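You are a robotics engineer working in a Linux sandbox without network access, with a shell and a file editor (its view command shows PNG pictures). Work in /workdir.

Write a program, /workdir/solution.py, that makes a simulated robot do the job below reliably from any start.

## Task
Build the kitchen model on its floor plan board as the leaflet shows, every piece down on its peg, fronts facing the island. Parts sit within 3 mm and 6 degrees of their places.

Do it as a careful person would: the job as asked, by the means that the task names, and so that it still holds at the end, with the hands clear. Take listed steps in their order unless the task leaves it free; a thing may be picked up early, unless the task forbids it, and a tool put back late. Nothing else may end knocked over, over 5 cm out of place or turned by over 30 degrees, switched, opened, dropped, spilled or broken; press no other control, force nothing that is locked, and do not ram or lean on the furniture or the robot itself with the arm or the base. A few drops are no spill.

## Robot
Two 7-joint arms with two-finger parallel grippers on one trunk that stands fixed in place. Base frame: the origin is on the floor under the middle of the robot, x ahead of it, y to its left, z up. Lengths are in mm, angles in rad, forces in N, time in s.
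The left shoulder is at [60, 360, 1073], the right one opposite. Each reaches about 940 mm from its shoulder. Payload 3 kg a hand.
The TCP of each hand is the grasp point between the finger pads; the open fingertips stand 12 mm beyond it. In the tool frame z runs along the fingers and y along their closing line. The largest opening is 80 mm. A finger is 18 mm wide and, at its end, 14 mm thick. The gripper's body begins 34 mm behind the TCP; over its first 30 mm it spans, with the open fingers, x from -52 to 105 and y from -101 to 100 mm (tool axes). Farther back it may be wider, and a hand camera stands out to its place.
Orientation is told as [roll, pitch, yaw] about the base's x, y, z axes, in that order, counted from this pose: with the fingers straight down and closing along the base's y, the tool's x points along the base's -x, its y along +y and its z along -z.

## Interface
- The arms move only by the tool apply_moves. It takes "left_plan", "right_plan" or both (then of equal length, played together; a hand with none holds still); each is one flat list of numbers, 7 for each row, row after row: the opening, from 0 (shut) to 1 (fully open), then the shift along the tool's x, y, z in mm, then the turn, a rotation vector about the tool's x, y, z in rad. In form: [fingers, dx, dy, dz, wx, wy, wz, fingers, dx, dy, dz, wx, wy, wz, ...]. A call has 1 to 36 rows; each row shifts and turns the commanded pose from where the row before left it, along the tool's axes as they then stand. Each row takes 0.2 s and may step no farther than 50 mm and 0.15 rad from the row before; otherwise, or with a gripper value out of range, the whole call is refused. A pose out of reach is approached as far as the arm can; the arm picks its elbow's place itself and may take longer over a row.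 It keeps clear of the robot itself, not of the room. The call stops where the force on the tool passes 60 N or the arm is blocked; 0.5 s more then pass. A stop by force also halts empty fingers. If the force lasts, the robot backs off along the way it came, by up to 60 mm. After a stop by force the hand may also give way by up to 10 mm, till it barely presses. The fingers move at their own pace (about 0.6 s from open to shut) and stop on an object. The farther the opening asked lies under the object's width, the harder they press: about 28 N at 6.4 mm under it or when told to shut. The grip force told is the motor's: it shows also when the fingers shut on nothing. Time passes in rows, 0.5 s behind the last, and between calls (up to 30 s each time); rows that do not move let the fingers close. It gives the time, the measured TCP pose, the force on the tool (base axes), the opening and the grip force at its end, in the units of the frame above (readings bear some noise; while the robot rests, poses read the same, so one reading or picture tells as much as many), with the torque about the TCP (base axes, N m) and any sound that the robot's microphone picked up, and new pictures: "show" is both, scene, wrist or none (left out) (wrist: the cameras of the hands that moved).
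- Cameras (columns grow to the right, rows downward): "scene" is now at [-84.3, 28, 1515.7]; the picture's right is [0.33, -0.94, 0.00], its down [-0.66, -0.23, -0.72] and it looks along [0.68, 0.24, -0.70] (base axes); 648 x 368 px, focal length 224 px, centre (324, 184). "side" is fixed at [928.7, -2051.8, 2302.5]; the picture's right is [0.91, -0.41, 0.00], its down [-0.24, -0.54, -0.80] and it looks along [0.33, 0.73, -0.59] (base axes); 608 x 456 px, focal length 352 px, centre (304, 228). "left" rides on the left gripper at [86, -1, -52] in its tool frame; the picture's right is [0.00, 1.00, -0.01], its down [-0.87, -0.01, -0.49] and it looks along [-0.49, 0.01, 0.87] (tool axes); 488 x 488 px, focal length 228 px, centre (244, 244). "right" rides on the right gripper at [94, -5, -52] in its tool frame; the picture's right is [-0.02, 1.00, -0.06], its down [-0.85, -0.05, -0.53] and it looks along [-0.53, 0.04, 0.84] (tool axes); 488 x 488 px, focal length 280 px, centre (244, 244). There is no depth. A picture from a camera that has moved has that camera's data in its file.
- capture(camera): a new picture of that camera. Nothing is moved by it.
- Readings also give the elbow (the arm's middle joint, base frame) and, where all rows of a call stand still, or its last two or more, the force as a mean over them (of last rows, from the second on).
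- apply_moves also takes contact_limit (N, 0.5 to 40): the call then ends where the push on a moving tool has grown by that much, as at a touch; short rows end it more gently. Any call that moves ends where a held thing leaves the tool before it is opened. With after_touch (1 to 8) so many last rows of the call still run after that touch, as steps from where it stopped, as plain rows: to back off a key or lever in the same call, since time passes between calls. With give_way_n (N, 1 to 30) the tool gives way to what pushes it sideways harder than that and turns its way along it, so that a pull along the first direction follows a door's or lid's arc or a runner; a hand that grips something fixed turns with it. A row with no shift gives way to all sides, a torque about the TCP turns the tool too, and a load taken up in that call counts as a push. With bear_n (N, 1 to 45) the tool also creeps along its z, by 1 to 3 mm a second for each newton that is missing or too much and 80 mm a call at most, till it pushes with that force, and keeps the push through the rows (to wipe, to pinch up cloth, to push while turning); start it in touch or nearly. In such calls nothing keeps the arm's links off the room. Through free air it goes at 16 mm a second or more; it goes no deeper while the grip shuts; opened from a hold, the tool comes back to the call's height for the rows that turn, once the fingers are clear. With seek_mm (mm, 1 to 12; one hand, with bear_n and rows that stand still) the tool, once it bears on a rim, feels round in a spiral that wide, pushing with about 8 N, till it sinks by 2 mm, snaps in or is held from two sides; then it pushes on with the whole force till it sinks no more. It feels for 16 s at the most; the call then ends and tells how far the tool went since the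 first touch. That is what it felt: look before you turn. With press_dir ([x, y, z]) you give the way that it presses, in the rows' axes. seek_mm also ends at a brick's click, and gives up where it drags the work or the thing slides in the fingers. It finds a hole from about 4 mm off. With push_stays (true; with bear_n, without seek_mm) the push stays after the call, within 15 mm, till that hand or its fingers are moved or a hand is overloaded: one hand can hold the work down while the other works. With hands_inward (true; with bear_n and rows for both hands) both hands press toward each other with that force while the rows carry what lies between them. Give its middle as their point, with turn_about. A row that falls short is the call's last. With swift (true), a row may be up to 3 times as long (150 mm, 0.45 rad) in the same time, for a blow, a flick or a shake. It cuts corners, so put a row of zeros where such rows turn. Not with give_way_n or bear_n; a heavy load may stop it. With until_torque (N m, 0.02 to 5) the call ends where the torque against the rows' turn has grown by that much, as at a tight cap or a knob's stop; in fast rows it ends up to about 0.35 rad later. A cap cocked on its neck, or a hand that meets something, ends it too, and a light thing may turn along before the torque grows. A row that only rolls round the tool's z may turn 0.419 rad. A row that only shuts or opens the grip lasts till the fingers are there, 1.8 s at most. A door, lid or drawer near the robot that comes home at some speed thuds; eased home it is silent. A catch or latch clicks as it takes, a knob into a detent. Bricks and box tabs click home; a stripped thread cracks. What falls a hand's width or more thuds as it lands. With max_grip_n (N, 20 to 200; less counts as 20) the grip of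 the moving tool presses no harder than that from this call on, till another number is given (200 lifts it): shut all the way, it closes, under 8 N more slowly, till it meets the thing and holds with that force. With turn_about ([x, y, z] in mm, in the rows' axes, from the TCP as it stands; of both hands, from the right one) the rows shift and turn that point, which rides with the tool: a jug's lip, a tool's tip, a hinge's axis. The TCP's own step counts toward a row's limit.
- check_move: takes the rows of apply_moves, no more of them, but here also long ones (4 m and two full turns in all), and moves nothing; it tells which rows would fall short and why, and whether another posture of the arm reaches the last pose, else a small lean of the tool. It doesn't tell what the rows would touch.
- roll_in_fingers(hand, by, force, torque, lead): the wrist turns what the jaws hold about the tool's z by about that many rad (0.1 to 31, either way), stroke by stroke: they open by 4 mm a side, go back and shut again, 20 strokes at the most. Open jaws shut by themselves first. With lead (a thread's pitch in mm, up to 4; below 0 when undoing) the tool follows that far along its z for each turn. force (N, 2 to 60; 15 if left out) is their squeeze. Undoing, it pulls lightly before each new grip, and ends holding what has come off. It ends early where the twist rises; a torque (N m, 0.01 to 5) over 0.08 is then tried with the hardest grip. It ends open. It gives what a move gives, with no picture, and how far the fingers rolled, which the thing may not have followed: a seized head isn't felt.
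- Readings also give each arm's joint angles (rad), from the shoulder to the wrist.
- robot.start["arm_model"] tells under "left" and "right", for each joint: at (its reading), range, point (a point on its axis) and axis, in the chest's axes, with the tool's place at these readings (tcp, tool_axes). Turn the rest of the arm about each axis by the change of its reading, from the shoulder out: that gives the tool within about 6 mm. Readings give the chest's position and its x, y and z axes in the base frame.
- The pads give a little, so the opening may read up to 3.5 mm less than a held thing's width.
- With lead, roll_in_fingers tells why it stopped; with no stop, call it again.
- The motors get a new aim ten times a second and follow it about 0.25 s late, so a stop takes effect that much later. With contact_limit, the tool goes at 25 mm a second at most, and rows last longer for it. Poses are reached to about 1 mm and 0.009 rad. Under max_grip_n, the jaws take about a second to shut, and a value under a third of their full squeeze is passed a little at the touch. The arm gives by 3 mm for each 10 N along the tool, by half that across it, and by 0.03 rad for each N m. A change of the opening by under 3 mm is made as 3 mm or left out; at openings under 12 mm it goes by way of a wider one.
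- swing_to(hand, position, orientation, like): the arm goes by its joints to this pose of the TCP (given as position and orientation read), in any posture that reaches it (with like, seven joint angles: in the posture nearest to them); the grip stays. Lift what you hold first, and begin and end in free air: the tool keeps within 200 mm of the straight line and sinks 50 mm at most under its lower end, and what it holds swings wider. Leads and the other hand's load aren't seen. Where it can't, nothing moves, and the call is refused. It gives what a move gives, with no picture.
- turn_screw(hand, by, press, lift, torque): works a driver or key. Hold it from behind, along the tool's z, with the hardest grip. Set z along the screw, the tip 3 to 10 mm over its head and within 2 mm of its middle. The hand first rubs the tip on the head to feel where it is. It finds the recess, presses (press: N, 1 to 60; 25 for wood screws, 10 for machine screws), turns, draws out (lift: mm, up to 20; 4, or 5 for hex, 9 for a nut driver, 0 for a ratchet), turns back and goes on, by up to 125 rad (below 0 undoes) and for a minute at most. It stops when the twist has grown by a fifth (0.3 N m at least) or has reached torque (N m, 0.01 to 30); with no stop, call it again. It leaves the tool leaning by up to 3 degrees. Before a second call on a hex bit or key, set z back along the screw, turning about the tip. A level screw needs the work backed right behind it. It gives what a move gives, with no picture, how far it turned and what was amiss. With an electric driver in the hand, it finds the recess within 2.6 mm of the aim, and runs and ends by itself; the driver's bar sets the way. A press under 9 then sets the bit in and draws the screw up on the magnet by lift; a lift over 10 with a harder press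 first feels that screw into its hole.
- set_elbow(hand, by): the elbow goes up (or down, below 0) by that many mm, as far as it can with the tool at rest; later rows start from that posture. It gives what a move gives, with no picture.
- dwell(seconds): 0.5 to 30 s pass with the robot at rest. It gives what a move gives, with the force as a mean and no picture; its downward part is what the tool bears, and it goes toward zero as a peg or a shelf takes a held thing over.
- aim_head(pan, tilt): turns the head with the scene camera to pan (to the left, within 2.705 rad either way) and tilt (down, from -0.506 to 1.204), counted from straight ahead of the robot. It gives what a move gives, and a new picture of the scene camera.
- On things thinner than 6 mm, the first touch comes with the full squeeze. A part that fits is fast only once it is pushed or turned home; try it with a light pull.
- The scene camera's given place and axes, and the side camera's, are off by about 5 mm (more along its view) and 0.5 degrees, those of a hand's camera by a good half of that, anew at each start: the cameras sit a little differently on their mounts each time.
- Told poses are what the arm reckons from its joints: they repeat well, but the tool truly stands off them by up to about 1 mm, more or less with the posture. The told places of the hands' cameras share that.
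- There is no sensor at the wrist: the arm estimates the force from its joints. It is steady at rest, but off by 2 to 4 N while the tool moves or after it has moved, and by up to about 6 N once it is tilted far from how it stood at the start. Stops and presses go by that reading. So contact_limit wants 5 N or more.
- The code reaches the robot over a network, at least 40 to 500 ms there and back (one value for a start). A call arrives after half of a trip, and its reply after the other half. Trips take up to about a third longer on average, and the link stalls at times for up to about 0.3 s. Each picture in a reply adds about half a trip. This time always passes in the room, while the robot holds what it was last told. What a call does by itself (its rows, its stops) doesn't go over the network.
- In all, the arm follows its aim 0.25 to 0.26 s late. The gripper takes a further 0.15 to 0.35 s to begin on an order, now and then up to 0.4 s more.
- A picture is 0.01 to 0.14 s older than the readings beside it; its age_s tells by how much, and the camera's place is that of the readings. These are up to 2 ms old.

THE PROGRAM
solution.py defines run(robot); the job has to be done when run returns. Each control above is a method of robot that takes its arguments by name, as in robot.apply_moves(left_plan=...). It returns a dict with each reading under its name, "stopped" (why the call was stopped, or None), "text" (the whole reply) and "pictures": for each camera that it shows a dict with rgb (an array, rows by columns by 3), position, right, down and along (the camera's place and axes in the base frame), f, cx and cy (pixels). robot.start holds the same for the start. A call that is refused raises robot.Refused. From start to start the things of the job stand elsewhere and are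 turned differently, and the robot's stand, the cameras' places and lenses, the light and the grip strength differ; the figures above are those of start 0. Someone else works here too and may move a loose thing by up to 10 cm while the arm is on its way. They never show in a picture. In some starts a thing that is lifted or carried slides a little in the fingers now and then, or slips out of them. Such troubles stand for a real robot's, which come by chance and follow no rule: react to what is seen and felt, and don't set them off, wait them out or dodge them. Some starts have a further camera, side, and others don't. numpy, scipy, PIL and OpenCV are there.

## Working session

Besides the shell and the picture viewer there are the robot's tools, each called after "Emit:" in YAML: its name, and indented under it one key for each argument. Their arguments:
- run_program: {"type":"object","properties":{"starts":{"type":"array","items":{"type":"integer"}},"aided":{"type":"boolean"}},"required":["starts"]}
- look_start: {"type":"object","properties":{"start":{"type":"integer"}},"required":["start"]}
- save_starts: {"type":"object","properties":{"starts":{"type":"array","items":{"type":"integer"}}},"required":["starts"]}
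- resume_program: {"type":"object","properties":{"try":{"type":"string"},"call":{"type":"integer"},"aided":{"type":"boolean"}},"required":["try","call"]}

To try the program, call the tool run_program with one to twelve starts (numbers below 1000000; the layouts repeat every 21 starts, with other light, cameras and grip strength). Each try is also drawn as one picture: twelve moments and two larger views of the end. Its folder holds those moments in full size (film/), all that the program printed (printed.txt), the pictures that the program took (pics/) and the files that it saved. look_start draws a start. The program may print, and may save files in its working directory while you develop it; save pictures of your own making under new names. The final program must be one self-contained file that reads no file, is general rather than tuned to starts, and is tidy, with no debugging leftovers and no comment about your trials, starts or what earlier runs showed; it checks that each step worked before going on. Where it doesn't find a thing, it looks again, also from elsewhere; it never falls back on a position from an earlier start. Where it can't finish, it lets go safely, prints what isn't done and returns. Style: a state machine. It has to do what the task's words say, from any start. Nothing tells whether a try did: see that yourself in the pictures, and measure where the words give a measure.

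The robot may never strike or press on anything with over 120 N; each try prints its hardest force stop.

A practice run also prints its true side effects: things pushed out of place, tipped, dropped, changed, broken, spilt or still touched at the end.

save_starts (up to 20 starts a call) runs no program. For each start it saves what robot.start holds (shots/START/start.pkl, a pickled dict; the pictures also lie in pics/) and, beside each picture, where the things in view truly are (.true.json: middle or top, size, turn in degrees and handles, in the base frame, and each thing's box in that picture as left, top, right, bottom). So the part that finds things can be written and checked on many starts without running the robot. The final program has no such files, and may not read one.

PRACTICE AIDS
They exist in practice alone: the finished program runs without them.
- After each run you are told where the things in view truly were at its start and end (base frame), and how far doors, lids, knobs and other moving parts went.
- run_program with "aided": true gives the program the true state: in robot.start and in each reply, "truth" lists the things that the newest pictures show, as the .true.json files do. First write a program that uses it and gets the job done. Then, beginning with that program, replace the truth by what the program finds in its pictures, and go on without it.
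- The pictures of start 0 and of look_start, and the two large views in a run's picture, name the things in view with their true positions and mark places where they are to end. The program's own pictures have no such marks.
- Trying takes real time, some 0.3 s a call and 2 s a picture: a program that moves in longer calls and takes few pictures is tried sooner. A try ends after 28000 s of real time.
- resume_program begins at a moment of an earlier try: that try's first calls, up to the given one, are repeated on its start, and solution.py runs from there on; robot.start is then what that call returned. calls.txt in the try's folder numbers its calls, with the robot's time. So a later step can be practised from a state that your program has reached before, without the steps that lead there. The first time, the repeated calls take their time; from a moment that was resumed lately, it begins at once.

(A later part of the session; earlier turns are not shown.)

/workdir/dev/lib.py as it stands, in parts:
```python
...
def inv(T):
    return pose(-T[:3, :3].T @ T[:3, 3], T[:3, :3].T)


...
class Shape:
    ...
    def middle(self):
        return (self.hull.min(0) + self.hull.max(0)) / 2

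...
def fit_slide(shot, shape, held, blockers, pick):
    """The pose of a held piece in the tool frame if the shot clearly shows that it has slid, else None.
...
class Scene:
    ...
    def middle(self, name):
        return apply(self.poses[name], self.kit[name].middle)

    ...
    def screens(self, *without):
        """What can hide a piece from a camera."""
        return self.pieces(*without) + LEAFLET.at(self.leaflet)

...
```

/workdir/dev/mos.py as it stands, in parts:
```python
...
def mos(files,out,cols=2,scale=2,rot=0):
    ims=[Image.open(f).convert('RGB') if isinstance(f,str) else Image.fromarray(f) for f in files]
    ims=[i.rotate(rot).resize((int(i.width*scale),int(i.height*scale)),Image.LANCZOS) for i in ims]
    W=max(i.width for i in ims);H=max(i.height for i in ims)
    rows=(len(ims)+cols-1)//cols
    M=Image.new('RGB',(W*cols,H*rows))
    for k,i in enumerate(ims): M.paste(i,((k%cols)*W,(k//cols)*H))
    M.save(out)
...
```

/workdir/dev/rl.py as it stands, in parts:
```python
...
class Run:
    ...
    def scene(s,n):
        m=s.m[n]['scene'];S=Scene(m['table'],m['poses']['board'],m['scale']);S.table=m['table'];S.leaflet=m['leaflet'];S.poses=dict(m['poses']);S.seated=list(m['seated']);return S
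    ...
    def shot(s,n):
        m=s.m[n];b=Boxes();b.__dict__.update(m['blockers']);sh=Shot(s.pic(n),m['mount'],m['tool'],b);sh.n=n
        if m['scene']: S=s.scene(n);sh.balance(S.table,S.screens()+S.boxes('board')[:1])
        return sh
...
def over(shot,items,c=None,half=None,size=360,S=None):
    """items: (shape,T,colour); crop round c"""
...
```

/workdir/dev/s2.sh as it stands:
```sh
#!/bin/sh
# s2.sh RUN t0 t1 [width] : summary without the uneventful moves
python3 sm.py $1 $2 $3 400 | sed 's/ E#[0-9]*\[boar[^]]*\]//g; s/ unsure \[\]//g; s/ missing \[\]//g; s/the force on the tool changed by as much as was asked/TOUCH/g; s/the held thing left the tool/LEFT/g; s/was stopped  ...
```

Emit:
run_program:
  starts: [81,82,83,84,85,86,87,88,89]
  aided: true

```text
start 81: the program ran to its end; ended at 1120 s after 793 calls; force stops 0; side effects: none; picture: runs/025_start81/film.png
truly, at the start (base frame, mm): floor plan board middle [614.0, 122.0, 762.0], turned -66.0 degrees; corner block middle [873.0, 353.0, 771.0], turned 22.0 degrees; narrow cabinet block middle [580.0, 346.0, 771.0], turned -84.0 degrees; drawer block middle [449.0, 329.0, 771.0], turned 119.0 degrees; dishwasher block middle [537.0, -160.0, 771.0], turned -171.0 degrees; sink block middle [436.0, 54.0, 771.0], turned 14.0 degrees; wide cabinet block middle [716.0, -107.0, 771.0], turned 54.0 degrees; microwave block middle [788.0, 344.0, 801.0], turned 101.0 degrees; fridge block middle [510.0, 387.0, 801.0], turned -74.0 degrees; oven block middle [619.0, 540.0, 801.0], turned 153.0 degrees; pantry block middle [562.0, 494.0, 801.0], turned -170.0 degrees; cupboard wall block middle [421.0, 519.0, 801.0], turned -6.0 degrees; island block middle [606.0, -89.0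, 770.0], turned 58.0 degrees; model island slab middle [525.0, -288.0, 756.0], turned -64.0 degrees; hob block middle [748.0, -245.0, 753.0], turned -158.0 degrees; model bowl piece middle [776.0, -147.0, 756.0], turned 77.0 degrees
truly, at the end (base frame, mm): floor plan board middle [614.0, 122.0, 762.0], turned -66.0 degrees; corner block middle [631.0, 244.0, 783.0], turned -66.0 degrees; narrow cabinet block middle [646.0, 212.0, 783.0], turned -66.0 degrees; drawer block middle [660.0, 183.0, 783.0], turned -66.0 degrees; dishwasher block middle [604.0, 233.0, 783.0], turned 24.0 degrees; sink block middle [570.0, 218.0, 783.0], turned 25.0 degrees; wide cabinet block middle [526.0, 198.0, 783.0], turned 24.0 degrees; microwave block middle [671.0, 157.0, 813.0], turned -66.0 degrees; fridge block middle [688.0, 120.0, 813.0], turned -66.0 degrees; oven block middle [706.0, 80.0, 813.0], turned -65.0 degrees; pantry block middle [718.0, 52.0, 813.0], turned -66.0 degrees; cupboard wall block middle [660.0, 222.0, 813.0], turned -66.0 degrees; island block middle [604.0, 105.0, 781.0], turned -66.0 degrees; model island slab middle [601.0, 103.0, 803.0], turned -66.0 degrees; hob block middle [614.0, 109.0, 811.0], turned 114.0 degrees; model bowl piece middle [590.0, 98.0, 814.0], turned 109.0 degrees
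carry: the right arm was stopped (stopped in row 10 (right hand): the force on the tool changed by as much as was asked; the commanded pose now lies on the row's line, as far along as the tool got)
grasp: the fingers haven't got the left stool squarely
The model is built.

start 82: the program ran to its end; ended at 1265 s after 720 calls; force stops 0; side effects: none; picture: runs/025_start82/film.png
truly, at the start (base frame, mm): floor plan board middle [719.0, 84.0, 762.0], turned -82.0 degrees; corner block middle [774.0, -191.0, 771.0], turned 49.0 degrees; narrow cabinet block middle [554.0, -55.0, 771.0], turned -15.0 degrees; drawer block middle [789.0, 492.0, 771.0], turned -108.0 degrees; dishwasher block middle [528.0, -313.0, 771.0], turned -33.0 degrees; sink block middle [630.0, 400.0, 771.0], turned -49.0 degrees; wide cabinet block middle [600.0, -254.0, 771.0], turned 57.0 degrees; microwave block middle [644.0, 269.0, 802.0], turned 77.0 degrees; fridge block middle [581.0, 290.0, 802.0], turned 66.0 degrees; oven block middle [874.0, 187.0, 802.0], turned -87.0 degrees; pantry block middle [842.0, 488.0, 802.0], turned -25.0 degrees; cupboard wall block middle [917.0, 341.0, 802.0], turned -106.0 degrees; island block middle [673.0, -139.0, 769.0], turned -154.0 degrees; model island slab middle [765.0, -98.0, 756.0], turned -170.0 degrees; hob block middle [768.0, -334.0, 752.0], turned -157.0 degrees; model bowl piece middle [744.0, -232.0, 755.0], turned -75.0 degrees
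truly, at the end (base frame, mm): floor plan board middle [719.0, 84.0, 762.0], turned -82.0 degrees; corner block middle [770.0, 199.0, 783.0], turned 98.0 degrees; narrow cabinet block middle [776.0, 163.0, 783.0], turned -82.0 degrees; drawer block middle [781.0, 131.0, 783.0], turned -82.0 degrees; dishwasher block middle [740.0, 195.0, 783.0], turned 8.0 degrees; sink block middle [704.0, 190.0, 783.0], turned 9.0 degrees; wide cabinet block middle [654.0, 182.0, 783.0], turned 8.0 degrees; microwave block middle [785.0, 102.0, 814.0], turned -82.0 degrees; fridge block middle [791.0, 60.0, 814.0], turned -81.0 degrees; oven block middle [798.0, 17.0, 814.0], turned -82.0 degrees; pantry block middle [802.0, -14.0, 814.0], turned -82.0 degrees; cupboard wall block middle [792.0, 169.0, 814.0], turned -82.0 degrees; island block middle [705.0, 70.0, 781.0], turned -82.0 degrees; model island slab middle [700.0, 70.0, 803.0], turned -82.0 degrees; hob block middle [715.0, 72.0, 811.0], turned 98.0 degrees; model bowl piece middle [688.0, 68.0, 814.0], turned -112.0 degrees
grasp: the drawers isn't at the fingers
The model is built.

start 83: the program ran to its end; ended at 1898 s after 1076 calls; force stops 0; side effects: none; picture: runs/025_start83/film.png
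truly, at the start (base frame, mm): floor plan board middle [526.0, 126.0, 763.0], turned -109.0 degrees; corner block middle [476.0, 411.0, 772.0], turned 29.0 degrees; narrow cabinet block middle [436.0, -88.0, 772.0], turned -146.0 degrees; drawer block middle [350.0, 72.0, 772.0], turned 55.0 degrees; dishwasher block middle [589.0, 464.0, 772.0], turned -8.0 degrees; sink block middle [445.0, -283.0, 772.0], turned 57.0 degrees; wide cabinet block middle [319.0, -250.0, 772.0], turned 42.0 degrees; microwave block middle [494.0, 358.0, 801.0], turned 166.0 degrees; fridge block middle [510.0, 516.0, 801.0], turned -21.0 degrees; oven block middle [782.0, 235.0, 801.0], turned -28.0 degrees; pantry block middle [697.0, 165.0, 801.0], turned 51.0 degrees; cupboard wall block middle [711.0, 358.0, 763.0], turned 169.0 degrees; island block middle [714.0, 447.0, 770.0], turned 162.0 degrees; model island slab middle [558.0, -135.0, 757.0], turned 68.0 degrees; hob block middle [462.0, -174.0, 754.0], turned -109.0 degrees; model bowl piece middle [634.0, -220.0, 757.0], turned -29.0 degrees
truly, at the end (base frame, mm): floor plan board middle [526.0, 126.0, 763.0], turned -109.0 degrees; corner block middle [620.0, 200.0, 783.0], turned 71.0 degrees; narrow cabinet block middle [608.0, 168.0, 783.0], turned -109.0 degrees; drawer block middle [599.0, 139.0, 783.0], turned -109.0 degrees; dishwasher block middle [593.0, 211.0, 783.0], turned -19.0 degrees; sink block middle [559.0, 222.0, 783.0], turned -19.0 degrees; wide cabinet block middle [514.0, 238.0, 783.0], turned -19.0 degrees; microwave block middle [590.0, 113.0, 812.0], turned -109.0 degrees; fridge block middle [576.0, 75.0, 812.0], turned -109.0 degrees; oven block middle [563.0, 35.0, 812.0], turned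 -109.0 degrees; pantry block middle [553.0, 7.0, 812.0], turned -109.0 degrees; cupboard wall block middle [625.0, 166.0, 812.0], turned -109.0 degrees; island block middle [508.0, 121.0, 782.0], turned 71.0 degrees; model island slab middle [504.0, 122.0, 803.0], turned -109.0 degrees; hob block middle [518.0, 117.0, 810.0], turned -109.0 degrees; model bowl piece middle [493.0, 126.0, 813.0], turned -28.0 degrees
carry: the left arm was stopped (stopped in row 4 (left hand): the held thing left the tool; the commanded pose is now the measured one)
The model is built.

start 84: the program ran to its end; ended at 1047 s after 731 calls; force stops 0; side effects: none; picture: runs/025_start84/film.png
truly, at the start (base frame, mm): floor plan board middle [744.0, 172.0, 750.0], turned -66.0 degrees; corner block middle [556.0, 383.0, 759.0], turned 31.0 degrees; narrow cabinet block middle [646.0, -46.0, 759.0], turned -64.0 degrees; drawer block middle [557.0, 437.0, 759.0], turned -105.0 degrees; dishwasher block middle [588.0, 181.0, 759.0], turned -94.0 degrees; sink block middle [824.0, -40.0, 759.0], turned -165.0 degrees; wide cabinet block middle [691.0, 417.0, 759.0], turned -169.0 degrees; microwave block middle [691.0, 633.0, 789.0], turned 80.0 degrees; fridge block middle [534.0, 614.0, 789.0], turned -115.0 degrees; oven block middle [704.0, 479.0, 789.0], turned 151.0 degrees; pantry block middle [741.0, 589.0, 789.0], turned 173.0 degrees; cupboard wall block middle [780.0, 424.0, 799.0], turned 51.0 degrees; island block middle [739.0, -83.0, 757.0], turned -102.0 degrees; model island slab middle [695.0, -169.0, 744.0], turned 1.0 degrees; hob block middle [878.0, -54.0, 741.0], turned 94.0 degrees; model bowl piece middle [835.0, -200.0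, 744.0], turned 153.0 degrees
truly, at the end (base frame, mm): floor plan board middle [744.0, 172.0, 750.0], turned -66.0 degrees; corner block middle [763.0, 293.0, 770.0], turned -66.0 degrees; narrow cabinet block middle [778.0, 261.0, 770.0], turned -66.0 degrees; drawer block middle [790.0, 232.0, 770.0], turned -66.0 degrees; dishwasher block middle [736.0, 282.0, 770.0], turned 24.0 degrees; sink block middle [702.0, 267.0, 770.0], turned 24.0 degrees; wide cabinet block middle [658.0, 248.0, 770.0], turned 24.0 degrees; microwave block middle [802.0, 205.0, 801.0], turned -66.0 degrees; fridge block middle [818.0, 168.0, 801.0], turned -66.0 degrees; oven block middle [835.0, 129.0, 801.0], turned -66.0 degrees; pantry block middle [848.0, 102.0, 801.0], turned -66.0 degrees; cupboard wall block middle [791.0, 270.0, 801.0], turned -66.0 degrees; island block middle [735.0, 155.0, 769.0], turned -66.0 degrees; model island slab middle [731.0, 153.0, 791.0], turned -66.0 degrees; hob block middle [744.0, 159.0, 798.0], turned 115.0 degrees; model bowl piece middle [720.0, 148.0, 801.0], turned 142.0 degrees
truly, parts that move: door lever turns from 0 (shut) to 40 (open) degrees: -0 at the start, -0 to -0 on the way, -0 at the end
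grasp: the corner isn't at the fingers
The model is built.

start 85: the program ran to its end; ended at 1387 s after 794 calls; force stops 0; side effects: none; picture: runs/025_start85/film.png
truly, at the start (base frame, mm): floor plan board middle [625.0, 109.0, 764.0], turned -81.0 degrees; corner block middle [476.0, 472.0, 773.0], turned 29.0 degrees; narrow cabinet block middle [569.0, -150.0, 773.0], turned 25.0 degrees; drawer block middle [561.0, -295.0, 773.0], turned 10.0 degrees; dishwasher block middle [720.0, -136.0, 773.0], turned -104.0 degrees; sink block middle [417.0, 266.0, 773.0], turned 149.0 degrees; wide cabinet block middle [501.0, 382.0, 773.0], turned 11.0 degrees; microwave block middle [598.0, 363.0, 806.0], turned -59.0 degrees; fridge block middle [681.0, 327.0, 806.0], turned 130.0 degrees; oven block middle [560.0, 300.0, 806.0], turned 126.0 degrees; pantry block middle [502.0, 273.0, 806.0], turned 102.0 degrees; cupboard wall block middle [856.0, 389.0, 772.0], turned -168.0 degrees; island block middle [479.0, -223.0, 772.0], turned -89.0 degrees; model island slab middle [635.0, -273.0, 757.0], turned -178.0 degrees; hob block middle [653.0, -199.0, 754.0], turned 0.0 degrees; model bowl piece middle [750.0, -228.0, 757.0], turned -68.0 degrees
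truly, at the end (base frame, mm): floor plan board middle [625.0, 108.0, 764.0], turned -81.0 degrees; corner block middle [678.0, 231.0, 786.0], turned 99.0 degrees; narrow cabinet block middle [684.0, 193.0, 786.0], turned -81.0 degrees; drawer block middle [689.0, 158.0, 786.0], turned -80.0 degrees; dishwasher block middle [646.0, 227.0, 786.0], turned 9.0 degrees; sink block middle [607.0, 220.0, 786.0], turned 9.0 degrees; wide cabinet block middle [554.0, 212.0, 786.0], turned 9.0 degrees; microwave block middle [694.0, 128.0, 819.0], turned -81.0 degrees; fridge block middle [702.0, 84.0, 819.0], turned -81.0 degrees; oven block middle [710.0, 37.0, 819.0], turned -80.0 degrees; pantry block middle [715.0, 5.0, 819.0], turned -80.0 degrees; cupboard wall block middle [702.0, 199.0, 819.0], turned -81.0 degrees; island block middle [610.0, 93.0, 784.0], turned -81.0 degrees; model island slab middle [606.0, 93.0, 808.0], turned -81.0 degrees; hob block middle [621.0, 95.0, 816.0], turned -81.0 degrees; model bowl piece middle [593.0, 91.0, 819.0], turned -65.0 degrees
The model is built.

start 86: the program ran to its end; ended at 1651 s after 997 calls; force stops 0; side effects: none; picture: runs/025_start86/film.png
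truly, at the start (base frame, mm): floor plan board middle [685.0, 234.0, 746.0], turned -84.0 degrees; corner block middle [622.0, -16.0, 755.0], turned 47.0 degrees; narrow cabinet block middle [541.0, 606.0, 755.0], turned -116.0 degrees; drawer block middle [738.0, 653.0, 755.0], turned -126.0 degrees; dishwasher block middle [774.0, -76.0, 755.0], turned -45.0 degrees; sink block middle [712.0, -41.0, 755.0], turned -102.0 degrees; wide cabinet block middle [525.0, 109.0, 755.0], turned -62.0 degrees; microwave block middle [484.0, 553.0, 784.0], turned 41.0 degrees; fridge block middle [638.0, 451.0, 784.0], turned -106.0 degrees; oven block middle [666.0, 540.0, 784.0], turned -53.0 degrees; pantry block middle [612.0, 531.0, 784.0], turned -165.0 degrees; cupboard wall block middle [823.0, 463.0, 784.0], turned -174.0 degrees; island block middle [543.0, -75.0, 753.0], turned -41.0 degrees; model island slab middle [727.0, 37.0, 740.0], turned -82.0 degrees; hob block middle [806.0, 11.0, 737.0], turned 145.0 degrees; model bowl piece middle [676.0, -145.0, 740.0], turned 142.0 degrees
truly, at the end (base frame, mm): floor plan board middle [685.0, 234.0, 746.0], turned -84.0 degrees; corner block middle [738.0, 341.0, 766.0], turned 96.0 degrees; narrow cabinet block middle [741.0, 307.0, 766.0], turned -84.0 degrees; drawer block middle [745.0, 276.0, 766.0], turned -83.0 degrees; dishwasher block middle [708.0, 339.0, 766.0], turned 7.0 degrees; sink block middle [673.0, 335.0, 766.0], turned 6.0 degrees; wide cabinet block middle [625.0, 330.0, 766.0], turned 6.0 degrees; microwave block middle [748.0, 249.0, 795.0], turned -84.0 degrees; fridge block middle [753.0, 209.0, 795.0], turned -84.0 degrees; oven block middle [757.0, 168.0, 795.0], turned -84.0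 degrees; pantry block middle [761.0, 138.0, 795.0], turned -84.0 degrees; cupboard wall block middle [757.0, 312.0, 795.0], turned -84.0 degrees; island block middle [671.0, 221.0, 765.0], turned 96.0 degrees; model island slab middle [667.0, 221.0, 786.0], turned -84.0 degrees; hob block middle [681.0, 223.0, 793.0], turned -84.0 degrees; model bowl piece middle [655.0, 219.0, 796.0], turned -145.0 degrees
grasp: the sink isn't at the fingers
carry: the left arm was stopped (stopped in row 14 (left hand): the held thing left the tool; the commanded pose is now the measured one)
The model is built.

start 87: the program ran to its end; ended at 1336 s after 748 calls; force stops 0; side effects: none; picture: runs/025_start87/film.png
truly, at the start (base frame, mm): floor plan board middle [717.0, 115.0, 750.0], turned -101.0 degrees; corner block middle [855.0, 482.0, 759.0], turned 76.0 degrees; narrow cabinet block middle [671.0, 326.0, 759.0], turned 27.0 degrees; drawer block middle [753.0, 339.0, 759.0], turned 179.0 degrees; dishwasher block middle [586.0, -49.0, 759.0], turned -81.0 degrees; sink block middle [689.0, -199.0, 759.0], turned 78.0 degrees; wide cabinet block middle [554.0, 164.0, 759.0], turned -49.0 degrees; microwave block middle [928.0, 336.0, 792.0], turned 155.0 degrees; fridge block middle [773.0, 485.0, 792.0], turned -127.0 degrees; oven block middle [936.0, 190.0, 792.0], turned -162.0 degrees; pantry block middle [595.0, 333.0, 792.0], turned 12.0 degrees; cupboard wall block middle [661.0, 444.0, 792.0], turned -157.0 degrees; island block middle [576.0, -280.0, 758.0], turned 131.0 degrees; model island slab middle [758.0, -109.0, 743.0], turned -42.0 degrees; hob block middle [745.0, -294.0, 740.0], turned 75.0 degrees; model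 bowl piece middle [765.0, -236.0, 743.0], turned -147.0 degrees
truly, at the end (base frame, mm): floor plan board middle [717.0, 115.0, 750.0], turned -101.0 degrees; corner block middle [807.0, 211.0, 772.0], turned 79.0 degrees; narrow cabinet block middle [800.0, 174.0, 772.0], turned -100.0 degrees; drawer block middle [794.0, 139.0, 772.0], turned -101.0 degrees; dishwasher block middle [776.0, 217.0, 772.0], turned -11.0 degrees; sink block middle [737.0, 224.0, 772.0], turned -11.0 degrees; wide cabinet block middle [686.0, 235.0, 772.0], turned -11.0 degrees; microwave block middle [788.0, 110.0, 804.0], turned -101.0 degrees; fridge block middle [780.0, 66.0, 804.0], turned -101.0 degrees; oven block middle [772.0, 21.0, 804.0], turned -101.0 degrees; pantry block middle [766.0, -11.0, 804.0], turned -101.0 degrees; cupboard wall block middle [819.0, 173.0, 804.0], turned -101.0 degrees; island block middle [698.0, 106.0, 770.0], turned 79.0 degrees; model island slab middle [693.0, 107.0, 793.0], turned -101.0 degrees; hob block middle [707.0, 104.0, 801.0], turned 79.0 degrees; model bowl piece middle [680.0, 109.0, 805.0], turned -170.0 degrees
carry: the left arm was stopped (stopped in row 9 (left hand): the held thing left the tool; the commanded pose is now the measured one)
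The model is built.

start 88: the program ran to its end; ended at 1344 s after 875 calls; force stops 0; side effects: none; picture: runs/025_start88/film.png
truly, at the start (base frame, mm): floor plan board middle [452.0, 104.0, 751.0], turned -83.0 degrees; corner block middle [286.0, 150.0, 759.0], turned 36.0 degrees; narrow cabinet block middle [287.0, 543.0, 759.0], turned 123.0 degrees; dishwasher block middle [400.0, -292.0, 759.0], turned 66.0 degrees; sink block middle [404.0, -97.0, 759.0], turned -44.0 degrees; wide cabinet block middle [285.0, 283.0, 759.0], turned -70.0 degrees; microwave block middle [451.0, 414.0, 788.0], turned -59.0 degrees; fridge block middle [344.0, 302.0, 788.0], turned 119.0 degrees; oven block middle [252.0, 438.0, 788.0], turned 141.0 degrees; pantry block middle [661.0, 243.0, 788.0], turned -22.0 degrees; cupboard wall block middle [550.0, 444.0, 788.0], turned 160.0 degrees; island block middle [573.0, -193.0, 758.0], turned 60.0 degrees; model island slab middle [574.0, -72.0, 745.0], turned 170.0 degrees; hob block middle [411.0, -179.0, 742.0], turned 135.0 degrees; model bowl piece middle [476.0, -128.0, 745.0], turned 74.0 degrees; model stool piece middle [279.0, 26.0, 755.0], turned 104.0 degrees
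truly, at the end (base frame, mm): floor plan board middle [452.0, 104.0, 751.0], turned -83.0 degrees; corner block middle [503.0, 209.0, 770.0], turned 97.0 degrees; narrow cabinet block middle [507.0, 176.0, 770.0], turned -83.0 degrees; drawer block middle [511.0, 146.0, 770.0], turned -83.0 degrees; dishwasher block middle [475.0, 207.0, 770.0], turned 7.0 degrees; sink block middle [440.0, 203.0, 770.0], turned 7.0 degrees; wide cabinet block middle [394.0, 197.0, 770.0], turned 6.0 degrees; microwave block middle [514.0, 119.0, 799.0], turned -83.0 degrees; fridge block middle [518.0, 80.0, 799.0], turned -83.0 degrees; oven block middle [523.0, 39.0, 799.0], turned -83.0 degrees; pantry block middle [527.0, 10.0, 799.0], turned -83.0 degrees; cupboard wall block middle [522.0, 181.0, 799.0], turned -83.0 degrees; island block middle [439.0, 91.0, 769.0], turned 97.0 degrees; model island slab middle [435.0, 91.0, 790.0], turned -83.0 degrees; hob block middle [448.0, 93.0, 797.0], turned -83.0 degrees; model bowl piece middle [424.0, 89.0, 800.0], turned 151.0 degrees
carry: the left arm was stopped (stopped in row 32 (left hand): the held thing left the tool; the commanded pose is now the measured one)
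The model is built.

start 89: the program ran to its end; ended at 1499 s after 941 calls; force stops 0; side effects: none; picture: runs/025_start89/film.png
truly, at the start (base frame, mm): floor plan board middle [770.0, 227.0, 747.0], turned -89.0 degrees; corner block middle [553.0, 522.0, 756.0], turned 133.0 degrees; narrow cabinet block middle [569.0, -35.0, 756.0], turned 151.0 degrees; drawer block middle [615.0, 145.0, 756.0], turned -85.0 degrees; dishwasher block middle [702.0, 482.0, 756.0], turned -157.0 degrees; sink block middle [559.0, 59.0, 756.0], turned -111.0 degrees; wide cabinet block middle [736.0, -41.0, 756.0], turned -173.0 degrees; microwave block middle [947.0, 398.0, 788.0], turned -175.0 degrees; fridge block middle [566.0, 300.0, 788.0], turned -46.0 degrees; oven block middle [693.0, 589.0, 788.0], turned 168.0 degrees; pantry block middle [621.0, 490.0, 788.0], turned 44.0 degrees; cupboard wall block middle [845.0, 546.0, 747.0], turned -111.0 degrees; island block middle [623.0, -241.0, 754.0], turned 137.0 degrees; model island slab middle [830.0, 1.0, 740.0], turned 82.0 degrees; hob block middle [751.0, -104.0, 737.0], turned 143.0 degrees; model bowl piece middle [771.0, 10.0, 740.0], turned 100.0 degrees
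truly, at the end (base frame, mm): floor plan board middle [770.0, 227.0, 747.0], turned -89.0 degrees; corner block middle [839.0, 339.0, 768.0], turned -89.0 degrees; narrow cabinet block middle [839.0, 301.0, 768.0], turned -89.0 degrees; drawer block middle [840.0, 267.0, 768.0], turned -89.0 degrees; dishwasher block middle [807.0, 339.0, 768.0], turned 1.0 degrees; sink block middle [768.0, 338.0, 768.0], turned 1.0 degrees; wide cabinet block middle [716.0, 337.0, 768.0], turned 1.0 degrees; microwave block middle [841.0, 237.0, 801.0], turned -89.0 degrees; fridge block middle [842.0, 193.0, 801.0], turned -89.0 degrees; oven block middle [843.0, 147.0, 801.0], turned -87.0 degrees; pantry block middle [843.0, 114.0, 801.0], turned -87.0 degrees; cupboard wall block middle [858.0, 305.0, 801.0], turned -89.0 degrees; island block middle [754.0, 214.0, 767.0], turned -89.0 degrees; model island slab middle [749.0, 213.0, 790.0], turned -89.0 degrees; hob block middle [764.0, 213.0, 798.0], turned -90.0 degrees; model bowl piece middle [736.0, 213.0, 801.0], turned 176.0 degrees
grasp: the drawers isn't at the fingers
The model is built.
```

```bash
cd /workdir/dev; for s in 81 82 83 84 85 86 87 88 89; do f=../runs/025_start$s/log.txt; echo $s trueup $(grep -c "true up" $f) early $(grep -c "early touch" $f) leant $(grep -c LEANT $f) crash $(grep -c CRASH $f) $(grep cpu $f); done; for s in 81 82 83 84 85 86 87 88 89; do sh s2.sh 025_start$s 100 3000 210; done
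```

```text
81 trueup 8 early 0 leant 0 crash 0 cpu 79.731 312
82 trueup 9 early 0 leant 0 crash 0 cpu 66.94 341
83 trueup 7 early 0 leant 0 crash 0 cpu 187.373 412
84 trueup 5 early 0 leant 0 crash 0 cpu 62.026 306
85 trueup 4 early 0 leant 0 crash 0 cpu 100.081 429
86 trueup 8 early 0 leant 0 crash 0 cpu 114.046 314
87 trueup 5 early 0 leant 0 crash 0 cpu 89.582 326
88 trueup 7 early 0 leant 0 crash 0 cpu 135.672 315
89 trueup 13 early 0 leant 0 crash 0 cpu 135.237 449
##### 025_start81
70 SEARCH L23
165 #136 microwave L>tbl
279 #203 drawers L>tbl
339 #246 dishwasher L ~#260 H [1.5 0.1 1.1] (-0.4,0.4:0.0)
446 #317 wall L MOVED#327[wall -1 -10 0 y0 t10] MOVED#329[wall -1 -6 -2 y0 t17] MOVED#331[wall -1 -6 -2 y0 t24] MOVED#333[wall 0 -6 -3 y0 t31] (0.1,0.1:-0.9)
553 #395 oven L>tbl
710 #492 slab R E#507[slab 1.7 0.4 -0.4 y-0 t0/0] (0.3,0.1:-0.9)
767 #538 hob R>tbl
821 #580 left stool R ~#594 H [ 0.7 4.1 33.9] !!#594 CARRY ( 10 (right hand): TOUCH;  ?#605 left stool 0.056
855 SEARCH L7 found [left stool]
875 #627 left stool R>tbl !!#634 GRASP the fingers haven't got the left stool squarely
902 SEARCH L6 found [left stool]
922 #656 left stool R>tbl
959 SEARCH L7 found [left stool]
987 #701 left stool R ~#716 L [0.1 9.8 4.6] ~#722 L [0.4 9.6 6. ] ~#728 L [0.4 9. 7.1] (-0.6,0.0:-0.3)
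1076 INSPECT L7 E#791[draw 0.2 -2.1 -0.6 y0 t0/0]
1112 FINISH
##### 025_start82
86 SEARCH L23
194 #126 corner R>tbl
297 #167 oven L>tbl
359 #206 pantry L>tbl
397 #226 drawers L>tbl MOVED#230[drawers -55 -22 0 y2 t0] ?#234 drawers 0.021 E#234[draw 54.6 22.0 -0.4 y-2 t0/0] !!#234 GRASP the drawers isn't at the fingers
415 SEARCH L6 found [drawers]
538 #301 sink L>tbl
610 #345 microwave L>tbl
685 #387 wall L MOVED#399[wall -9 2 -1 y0 t11] MOVED#401[wall -4 1 -1 y0 t14] MOVED#403[wall -3 1 -1 y0 t19] MOVED#405[wall -2 1 -1 y0 t23] E#415[wall -1.7 0.8 0.2 y0 t0/2] (0.1,0.4:16.5) (-1.4,-0.5:16.4) (1.7,
833 #475 oven L ~#490 L [ 2.8 11.6 -4.1] ~#497 L [ 3.7 12.3 -5.1] ~#503 L [ 2.4 11.9 -3.7] (-0.5,0.2:-0.0)
1066 #608 hob R (-0.2,0.2:3.0) (1.6,-0.4:-0.6)
1211 INSPECT L7
1252 FINISH
##### 025_start83
87 SEARCH L23
200 #133 corner L ?#143 microwave 0.224 (0.1,-0.3:0.4)
281 SEARCH L8 found []
362 #218 drawers R
553 #319 island L>tbl !!#327 CARRY ( 4 (left hand): LEFT; 
578 SEARCH MOVED#327[island 60 6 0 y-3 t0] L6 found [island]
598 #350 island L>tbl MOVED#379[wall 9 80 0 y-61 t90]
674 SEARCH MOVED#381[wall -3 0 -3 y0 t78] L7 found [wall]
737 SEARCH MOVED#417[wall -3 -1 -3 y0 t78] L7 found [wall] ?#445 rest 0.357
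788 SEARCH L7 found [] MOVED#474[wall -1 1 3 y-2 t90] MOVED#476[wall -2 2 -3 y-1 t78]
848 SEARCH L6 found [wall]
912 SEARCH MOVED#511[wall -3 0 -3 y0 t78] L7 found [wall] ~#563 H [-3.1 -0.9 4.3] E#568[wall 0.3 0.1 0.1 y148 t90/90]
1017 SEARCH L7 found [wall] E#590[wall -0.0 0.3 0.1 y180 t90/90]
1043 #590 wall L E#593[wall 0.2 0.1 0.1 y180 t90/90] E#597[wall 0.3 0.6 0.1 y-179 t90/90] (-0.2,-0.2:0.3)
1128 #631 fridge L>tbl
1487 #841 right stool L ~#854 H [-1.3 8.2 -7.4] (-0.0,0.2:-2.3) ?#862 right stool 0.093
1519 SEARCH L7 found [right stool]
1548 #885 right stool R>tbl ~#904 H [-3.2 1.4 11.5] ?#909 right stool 0.053
1611 SEARCH L7 found [right stool]
1658 #942 right stool R>tbl ~#964 H [-8.8 7.2 -3.7] E#964[righ 0.2 -2.0 -10.8 y-0 t14/9] ?#969 right stool 0.067 E#969[righ -11.4 -15.1 9.8 y0 t10/88]
1714 SEARCH L6 found [right stool]
1743 #990 right stool L>tbl
1795 SEARCH L6 found [right stool]
1857 INSPECT L7
1885 FINISH
##### 025_start84
79 SEARCH L23
172 #133 corner L MOVED#146[corner -7 -51 0 y-1 t0] ?#150 corner 0.093 E#150[corn 11.7 53.0 -0.6 y6 t0/0] !!#150 GRASP the corner isn't at the fingers
225 SEARCH L6 found [corner]
367 #257 sink R>tbl
484 #327 wall L E#344[wall 0.3 -0.5 -1.9 y0 t0/0] (0.1,-0.4:-1.1)
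512 #349 microwave L>tbl
572 #389 fridge L>tbl ~#402 H [ 0.5 -0.8 2.4] E#402[frid -2.3 1.6 0.8 y-0 t3/0] E#407[frid -3.2 2.2 -0.5 y0 t0/0]
632 #432 oven L>tbl
657 #449 oven L ~#465 L [1.7 7.1 1.5] ~#471 L [ 1.9 10.4 -10.4] ~#477 L [1.9 7.3 1.7] (-0.3,-0.1:-0.1)
704 #482 pantry L>tbl
736 #500 pantry L ~#518 L [ 0.5 3.3 10.6] ~#524 L [ 2.7 6.5 -7.5] ~#530 L [ 2.2 6.6 -8.1] (0.9,0.3:-0.1)
815 #560 slab R E#573[slab -0.9 3.2 -0.6 y-1 t0/0] E#579[slab 1.1 2.2 -0.2 y-1 t0/1] E#582[slab 0.9 1.7 -0.9 y-1 t0/1] (-0.1,-0.4:4.0) ~#589 L [ 0.3 -0.9 2.8] ~#592 H [ 0.7 -1.5 2.8] E#595[isla 0.1 1.7 -0.4 y-0
872 #605 bowl R E#619[bowl -1.8 0.7 -1.1 y0 t0/0] E#619[slab -1.7 0.2 -0.1 y-0 t0/0] E#622[slab -2.0 -0.1 -0.1 y-0 t0/0] (0.1,-0.0:-0.9)
900 #627 hob R E#635[hob -0.6 1.7 -0.5 y0 t0/0] (-0.1,-0.4:-0.8)
931 #648 left stool L ~#666 H [ 0.4 -1.6 0.3] (-0.4,0.0:6.0) (1.5,0.7:1.5)
1015 INSPECT L7 E#728[draw 0.5 -1.9 0.1 y0 t0/0]
1035 FINISH
##### 025_start85
87 SEARCH L23
233 #150 corner L>tbl
429 #245 dishwasher R>tbl E#253[dish 1.7 -0.9 -0.3 y0 t0/0]
511 #290 oven L>tbl
589 #334 wide cabinet L>tbl
660 #376 microwave L>tbl
697 #395 fridge L>tbl E#403[frid -2.0 -0.2 -0.4 y-4 t0/0] ~#409 H [ 2.7 0.5 -0.1] E#409[frid 0.3 0.0 -0.8 y-3 t0/0] MOVED#422[wall 1 -1 0 y-1 t93] MOVED#424[wall -88 145 -7 y80 t90]
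766 SEARCH MOVED#426[wall 3 0 -4 y1 t78] L8 found [wall] ~#482 H [-2.2 3.2 7.8] E#482[wall 1.1 1.3 -0.9 y-7 t82/82] E#487[wall -0.1 0.6 -0.7 y101 t90/90]
872 SEARCH L7 found [wall] E#509[wall 0.2 0.4 -0.7 y-79 t90/90]
898 #509 wall L E#516[wall -0.2 0.8 -0.7 y-79 t90/90] E#520[wall -0.3 0.5 -0.7 y-79 t90/90] (0.1,0.4:0.1)
949 #533 microwave L (0.3,-0.4:0.1) E#553[micr 0.2 1.7 -0.6 y-0 t0/0]
982 #553 fridge R E#564[frid -0.9 0.2 -0.4 y4 t0/0] (-0.1,0.2:-0.5)
1139 #641 slab R E#645[slab -0.2 -1.8 -0.8 y-0 t0/0] E#650[slab -0.1 -1.9 -0.8 y0 t0/0] (-0.5,-0.2:-1.5)
1338 INSPECT L7 E#792[dish 1.1 -1.7 -0.6 y-0 t0/0]
1379 FINISH
##### 025_start86
87 SEARCH L23
268 #154 microwave L>tbl
296 #172 pantry L>tbl
368 #215 drawers L>tbl ~#229 H [-1.5 1.5 0.8]
406 #234 drawers L ~#251 L [-0.2 1.8 0.4] ~#254 H [-0.3 2. 0.9] (0.1,0.1:-0.6)
486 #284 sink R>tbl
528 #307 sink L MOVED#314[sink -9 -54 0 y-2 t0] ?#318 sink 0.037 E#318[sink 7.4 54.1 -0.2 y2 t0/0] !!#318 GRASP the sink isn't at the fingers
553 SEARCH L7 found [sink]
701 #408 left stool L>tbl E#411[left 409.1 -351.1 -0.3 y0 t0/0] E#415[left 408.8 -350.8 -0.3 y0 t0/0] !!#415 CARRY ( 14 (left hand): LEFT; 
722 SEARCH L7 found [left stool] E#441[left 355.6 -179.9 -0.3 y-0 t180/0]
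998 #593 hob L>tbl E#606[hob -1.8 0.0 0.4 y0 t0/0]
1026 #611 hob L E#625[hob -1.7 -0.4 0.6 y-0 t0/0] E#628[hob -1.9 0.1 0.2 y-0 t0/0] (0.1,-0.2:3.8) E#633[hob -2.1 -0.0 0.2 y-0 t0/0] (-1.6,0.5:4.1) E#638[hob -1.8 0.2 0.3 y-0 t0/0] (-0.4,1.3:3.8) E#645[hob -2.3 
1093 #658 left stool L>tbl E#663[left 356.2 -180.0 -0.3 y-0 t180/0] E#667[left 355.7 -179.3 -0.3 y-0 t180/0] E#674[left 149.8 -583.6 19.9 y0 t100/0]
1132 SEARCH L6 found [left stool]
1156 #699 left stool L>tbl E#702[left 151.3 -586.5 -8.5 y-0 t90/0] E#706[left 151.3 -586.2 -8.5 y-0 t90/0]
1195 SEARCH L7 found [left stool]
1221 #738 left stool L E#741[left 160.6 -565.9 -0.3 y0 t0/0] E#745[left 160.7 -565.5 -0.3 y0 t0/0] (0.2,0.4:0.1)
1259 #758 right stool L ~#772 H [-4.4 9.9 -5.6] (0.1,-0.2:-2.4) ?#780 right stool 0.088
1296 SEARCH L7 found [right stool]
1330 #807 right stool L>tbl E#819[righ -2.8 -1.1 1.0 y-0 t75/74] E#824[righ -1.0 -0.9 4.7 y0 t75/88]
1370 SEARCH L7 found [right stool]
1393 #846 right stool R>tbl ~#863 H [-7.9 6.5 -3.5] E#863[righ 1.4 -1.2 -9.5 y-0 t14/9] ?#868 right stool 0.079 E#868[righ 11.6 -19.7 10.1 y-0 t10/88]
1446 SEARCH L6 found [right stool]
1470 #887 right stool L>tbl
1519 SEARCH L7 found [right stool]
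1548 #929 right stool L (-0.2,0.1:5.6) (1.9,0.1:5.5) (-2.6,0.4:5.6) ~#959 L [ 0.4 -0.6 2.1] (0.3,0.4:0.4)
1614 INSPECT L7 E#993[hob -1.7 -0.6 0.8 y-0 t0/0]
1638 FINISH
##### 025_start87
94 SEARCH L23
194 #128 fridge L>tbl
296 #170 narrow cabinet L>tbl
396 #232 dishwasher L E#240[dish 0.5 -1.7 -0.4 y-0 t0/0] ~#246 H [ 1.4 -0.5 1.1] (-0.1,-0.1:0.6)
443 #256 sink R>tbl
697 #394 oven L>tbl
783 #440 pantry L !!#451 CARRY ( 9 (left hand): LEFT; 
816 SEARCH MOVED#451[pantry 7 84 -41 y-23 t90] L7 found [pantry]
841 #476 right stool L>tbl E#479[righ 16.8 421.3 -0.9 y0 t0/0] E#483[righ 17.0 421.0 -0.9 y0 t0/0] E#488[righ 147.5 342.9 24.5 y0 t0/0] E#493[righ 147.3 343.3 -0.9 y0 t0/0]
882 #493 right stool L>tbl E#501[righ 147.6 343.1 -0.9 y0 t0/0]
913 #511 pantry L>tbl
956 SEARCH L6 found [pantry]
1276 INSPECT L7 E#741[bowl -1.8 -1.4 -0.4 y-0 t0/0]
1320 FINISH
##### 025_start88
73 SEARCH L23 unsure [drawers, wide cabinet] L4 found [corner, narrow cabinet, drawers, dishwasher, sink, wide cabinet] unsure [drawers, wide cabinet] L4 found [corner, narrow cabinet, drawers, dishwasher, sink
297 #208 oven R>tbl
343 #233 drawers L>tbl MOVED#247[drawers 4 -3 0 y-1 t0] MOVED#249[drawers 2 -2 1 y0 t6] MOVED#251[drawers 2 -2 1 y0 t14] MOVED#253[drawers 3 -3 1 y0 t21]
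390 #265 narrow cabinet L>tbl !!#273 CARRY ( 32 (left hand): LEFT; 
412 SEARCH MOVED#273[narrow cabinet 122 -481 15 y-107 t168] L7 found [narrow cabinet]
446 #306 right stool R>tbl
488 #323 narrow cabinet L>tbl E#345[narr 3.6 2.0 5.5 y-0 t75/90]
546 SEARCH L6 found [narrow cabinet]
570 #365 narrow cabinet R>tbl
626 SEARCH L7 found [narrow cabinet]
803 #511 fridge R>tbl
1092 #707 slab L>tbl
1215 #793 left stool L E#804[left -187.9 117.5 0.3 y-0 t0/0] (-0.3,-0.1:0.1)
1304 INSPECT L7 E#873[pant -1.1 1.7 0.3 y-0 t0/0]
1335 FINISH
##### 025_start89
88 SEARCH L23 unsure [oven, drawers, dishwasher, sink] L6 unsure [oven] L3 found [microwave, fridge, oven, pantry] unsure [oven] L3 found [microwave, fridge, oven, pantry] unsure [oven]
292 #176 corner L E#183[corn 2.4 -1.2 -0.2 y1 t0/0] E#189[corn 0.0 3.3 0.6 y-0 t0/0] ~#192 L [ 1.9 -0.7 0.7] ~#195 H [ 1.8 -0.8 0.9] (-0.1,-0.1:0.9)
373 #228 drawers L MOVED#232[drawers 0 58 0 y6 t0] ?#236 drawers 0.06 E#236[draw 3.0 -58.8 -0.2 y-8 t0/0] !!#236 GRASP the drawers isn't at the fingers
389 SEARCH L7 found [drawers]
418 #263 drawers R>tbl
507 #311 dishwasher L>tbl
539 #330 dishwasher L E#338[dish -0.1 -1.7 -0.2 y-1 t0/0] E#344[dish 2.3 0.6 -0.0 y0 t0/0] E#347[dish 2.6 0.2 0.4 y-0 t0/0] (0.1,0.1:0.2)
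573 #352 sink L E#367[sink 1.7 0.2 0.1 y-0 t0/0] (0.1,0.4:0.3)
609 #375 wide cabinet L E#389[wide 2.2 0.8 -0.7 y0 t0/0] E#392[wide 1.8 -0.3 0.1 y-0 t0/0] (0.6,-0.7:0.2)
648 #400 oven L>tbl E#419[oven 2.1 -0.6 -0.3 y0 t0/0]
679 SEARCH L7 found [oven] E#443[oven 1.0 0.2 1.8 y1 t0/0]
719 #443 pantry L>tbl E#459[pant 1.7 -0.3 -0.5 y-0 t0/0] MOVED#472[wall 0 0 1 y-1 t90] MOVED#474[wall -57 32 0 y20 t90]
795 SEARCH MOVED#476[wall 0 1 -4 y0 t78] L7 found [wall] ~#526 H [-3.8 3.9 7.5] E#526[wall -1.6 -0.7 0.1 y-13 t83/83] E#531[wall 0.4 -0.3 -0.0 y103 t90/90]
875 SEARCH L6 found [wall] E#550[wall 0.8 -0.2 -0.0 y-180 t90/90]
893 #550 wall L>tbl
893 #550 wall L>tbl E#553[wall 0.2 0.2 -0.0 y-180 t90/90] E#557[wall 0.4 -0.1 -0.0 y-180 t90/90]
931 SEARCH L6 found [wall]
991 #609 microwave L>tbl
1081 #670 oven L E#673[oven 0.2 -0.2 1.8 y-2 t0/0] E#677[oven -0.2 -0.1 1.8 y-3 t0/0] E#684[oven 0.8 1.1 1.7 y-2 t0/1] E#688[oven 0.8 -0.2 2.6 y-2 t0/0] (-0.6,-0.6:2.0)
1120 #697 slab L>tbl MOVED#701[slab 0 0 1 y0 t4] E#705[slab -0.5 0.8 -1.4 y-0 t0/4] ~#711 H [ 0.9 -0.1 6.3]
1254 #783 bowl L E#791[bowl -0.0 -1.8 -0.5 y0 t0/0] E#801[bowl 1.8 -0.4 -0.4 y0 t0/0] (-0.3,-0.1:-0.5)
1288 #807 hob R>tbl
1327 #832 hob L ~#849 H [ 2. -1.7 -0.8] E#849[hob -1.7 -0.1 1.6 y0 t1/0] (-0.1,0.1:1.1)
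1412 #882 right stool L ~#902 L [ 2.1 -1.9 0.4] (0.5,-0.0:-0.1)
1460 INSPECT L7 E#938[narr 2.4 0.6 0.3 y1 t0/0] E#938[draw 1.9 0.4 0.3 y0 t0/0]
1487 FINISH
```

```bash
cd /workdir/dev && cat t44.py | head -20; grep -n -i "stool" src/10_shapes.py src/15_model.py src/50_grips.py; sed -n '/^def stool/,/^def /p' src/15_model.py; for x in "83 854" "83 964" "86 772" "86 863" "81 594" "83 904"; do set -- $x; grep -A1 "pic $2 " ../runs/025_start$1/log.txt | tail -1 | sed 's/  */ /g'; done; cat > v1.py <<'E'
from rl import *
import lib
lib.LOG[0]=open('/dev/null','w')
ims=[];im2=[]
for s,n,k in ((83,854,'right stool'),(86,772,'right stool'),(83,964,'right stool'),(81,594,'left stool')):
    R=Run('025_start%d'%s);S=R.scene(n);sh=R.shot(n);held=inv(sh.tool)@S.poses[k]
    fit_slide(sh,S.kit[k],held,S.screens(k),sh.tool);now=fit_slide.last[3]
    ims.append(over(sh,[],S.middle(k),40,360));im2.append(over(sh,[(S.kit[k],S.poses[k],(0,255,0)),(S.kit[k],sh.tool@now,(0,160,255))],S.middle(k),40,360))
mos(ims+im2,'/tmp/o.png',4,1)
E
python3 v1.py
```

```text
from rl import *
def held_cases(name,pat='02[04]_*'):
    out=[]
    for d in sorted(glob.glob('/workdir/runs/'+pat)):
        R=Run(d.split('/')[-1]);prev=None
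        for n in R.ns(150):
            m=R.m[n];P=m['scene']['poses'].get(name)
            ok=P is not None and np.linalg.norm(m['tool'][:3,3]-P[:3,3])<22 and P[2,3]>m['scene']['table'][2,3]+75
            if ok and not prev and name in R.truth(n): out.append((R,n))
            prev=ok
    return out
if __name__=='__main__':
    C=held_cases('bowl');ims=[]
    for R,n in C[-8:]:
        S=R.scene(n);sh=R.shot(n);im=over(sh,[(S.kit['bowl'],S.poses['bowl'],(255,255,0))],S.middle('bowl'),17,300);ims.append((255*(im/255.)**0.6).astype(np.uint8))
    for R,n in C[-4:]:
        k=R.ns(0,n-1)[-1];S=R.scene(k);sh=R.shot(k);T=fit_pose([sh],S.kit['bowl'],S.poses['bowl'],S.screens('bowl'),[2,2,0,0,0,0],(8,5,3,1.5))
        ims.append(over(sh,[(S.kit['bowl'],T,(255,255,0))],S.middle('bowl'),17,300))
    mos(ims,'/tmp/o.png',4,1)
src/15_model.py:22:              "left stool": pose((-9, -71.5, BOARD_TOP)), "right stool": pose((33, -71.5, BOARD_TOP))})
src/15_model.py:25:STOOLS = ("left stool", "right stool")
src/15_model.py:27:         "oven", "pantry", "island", "slab", "bowl", "hob", *STOOLS)
src/15_model.py:30:FAMILIES = (ORDER[7:11], ("wall",), ("island",), ORDER[:6], ("slab",), ("hob",), ("bowl",), STOOLS, ("rest",))
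src/15_model.py:54:    for name in STOOLS:
src/15_model.py:107:SHAPES.update(dict.fromkeys(STOOLS, Shape().prism(circle(10), 0, 1.6, "steel", UP)
src/15_model.py:135:    return 24 if name in ("bowl", *STOOLS) else 2 if name in ("corner", "island", "hob", "rest") else 1
src/50_grips.py:15:    if name in STOOLS:
held 0.109 [-0.08 -0.04 -0.42 -0.01 0.05 -0. ] 0.458 [-1.27 -0. 8.21 -0. -7.41 0. ] 10.807
held 0.489 [ 0.15 -0.01 0.43 0. 0.23 0. ] 0.675 [-8.84 -0. 7.21 -0. -3.67 0. ] 12.403
held 0.0 [-0.33 0.14 -0.24 -0. -0.12 0. ] 0.52 [-4.42 0. 9.88 -0. -5.62 -0. ] 13.992
held 0.487 [ 0.1 -0.15 0.34 0.01 0.18 0.01] 0.63 [-7.93 0. 6.47 0. -3.55 -0. ] 11.213
held 0.012 [ 0.12 -0.11 -0.19 0.01 0.11 -0. ] 0.463 [ 0.68 -0. 4.07 0. 33.9 0. ] 23.177
held 0.15 [ 0.05 -0. 0.12 -0. 0.03 -0. ] 0.6 [-3.21 -0. 1.35 0. 11.51 -0. ] 7.804
```

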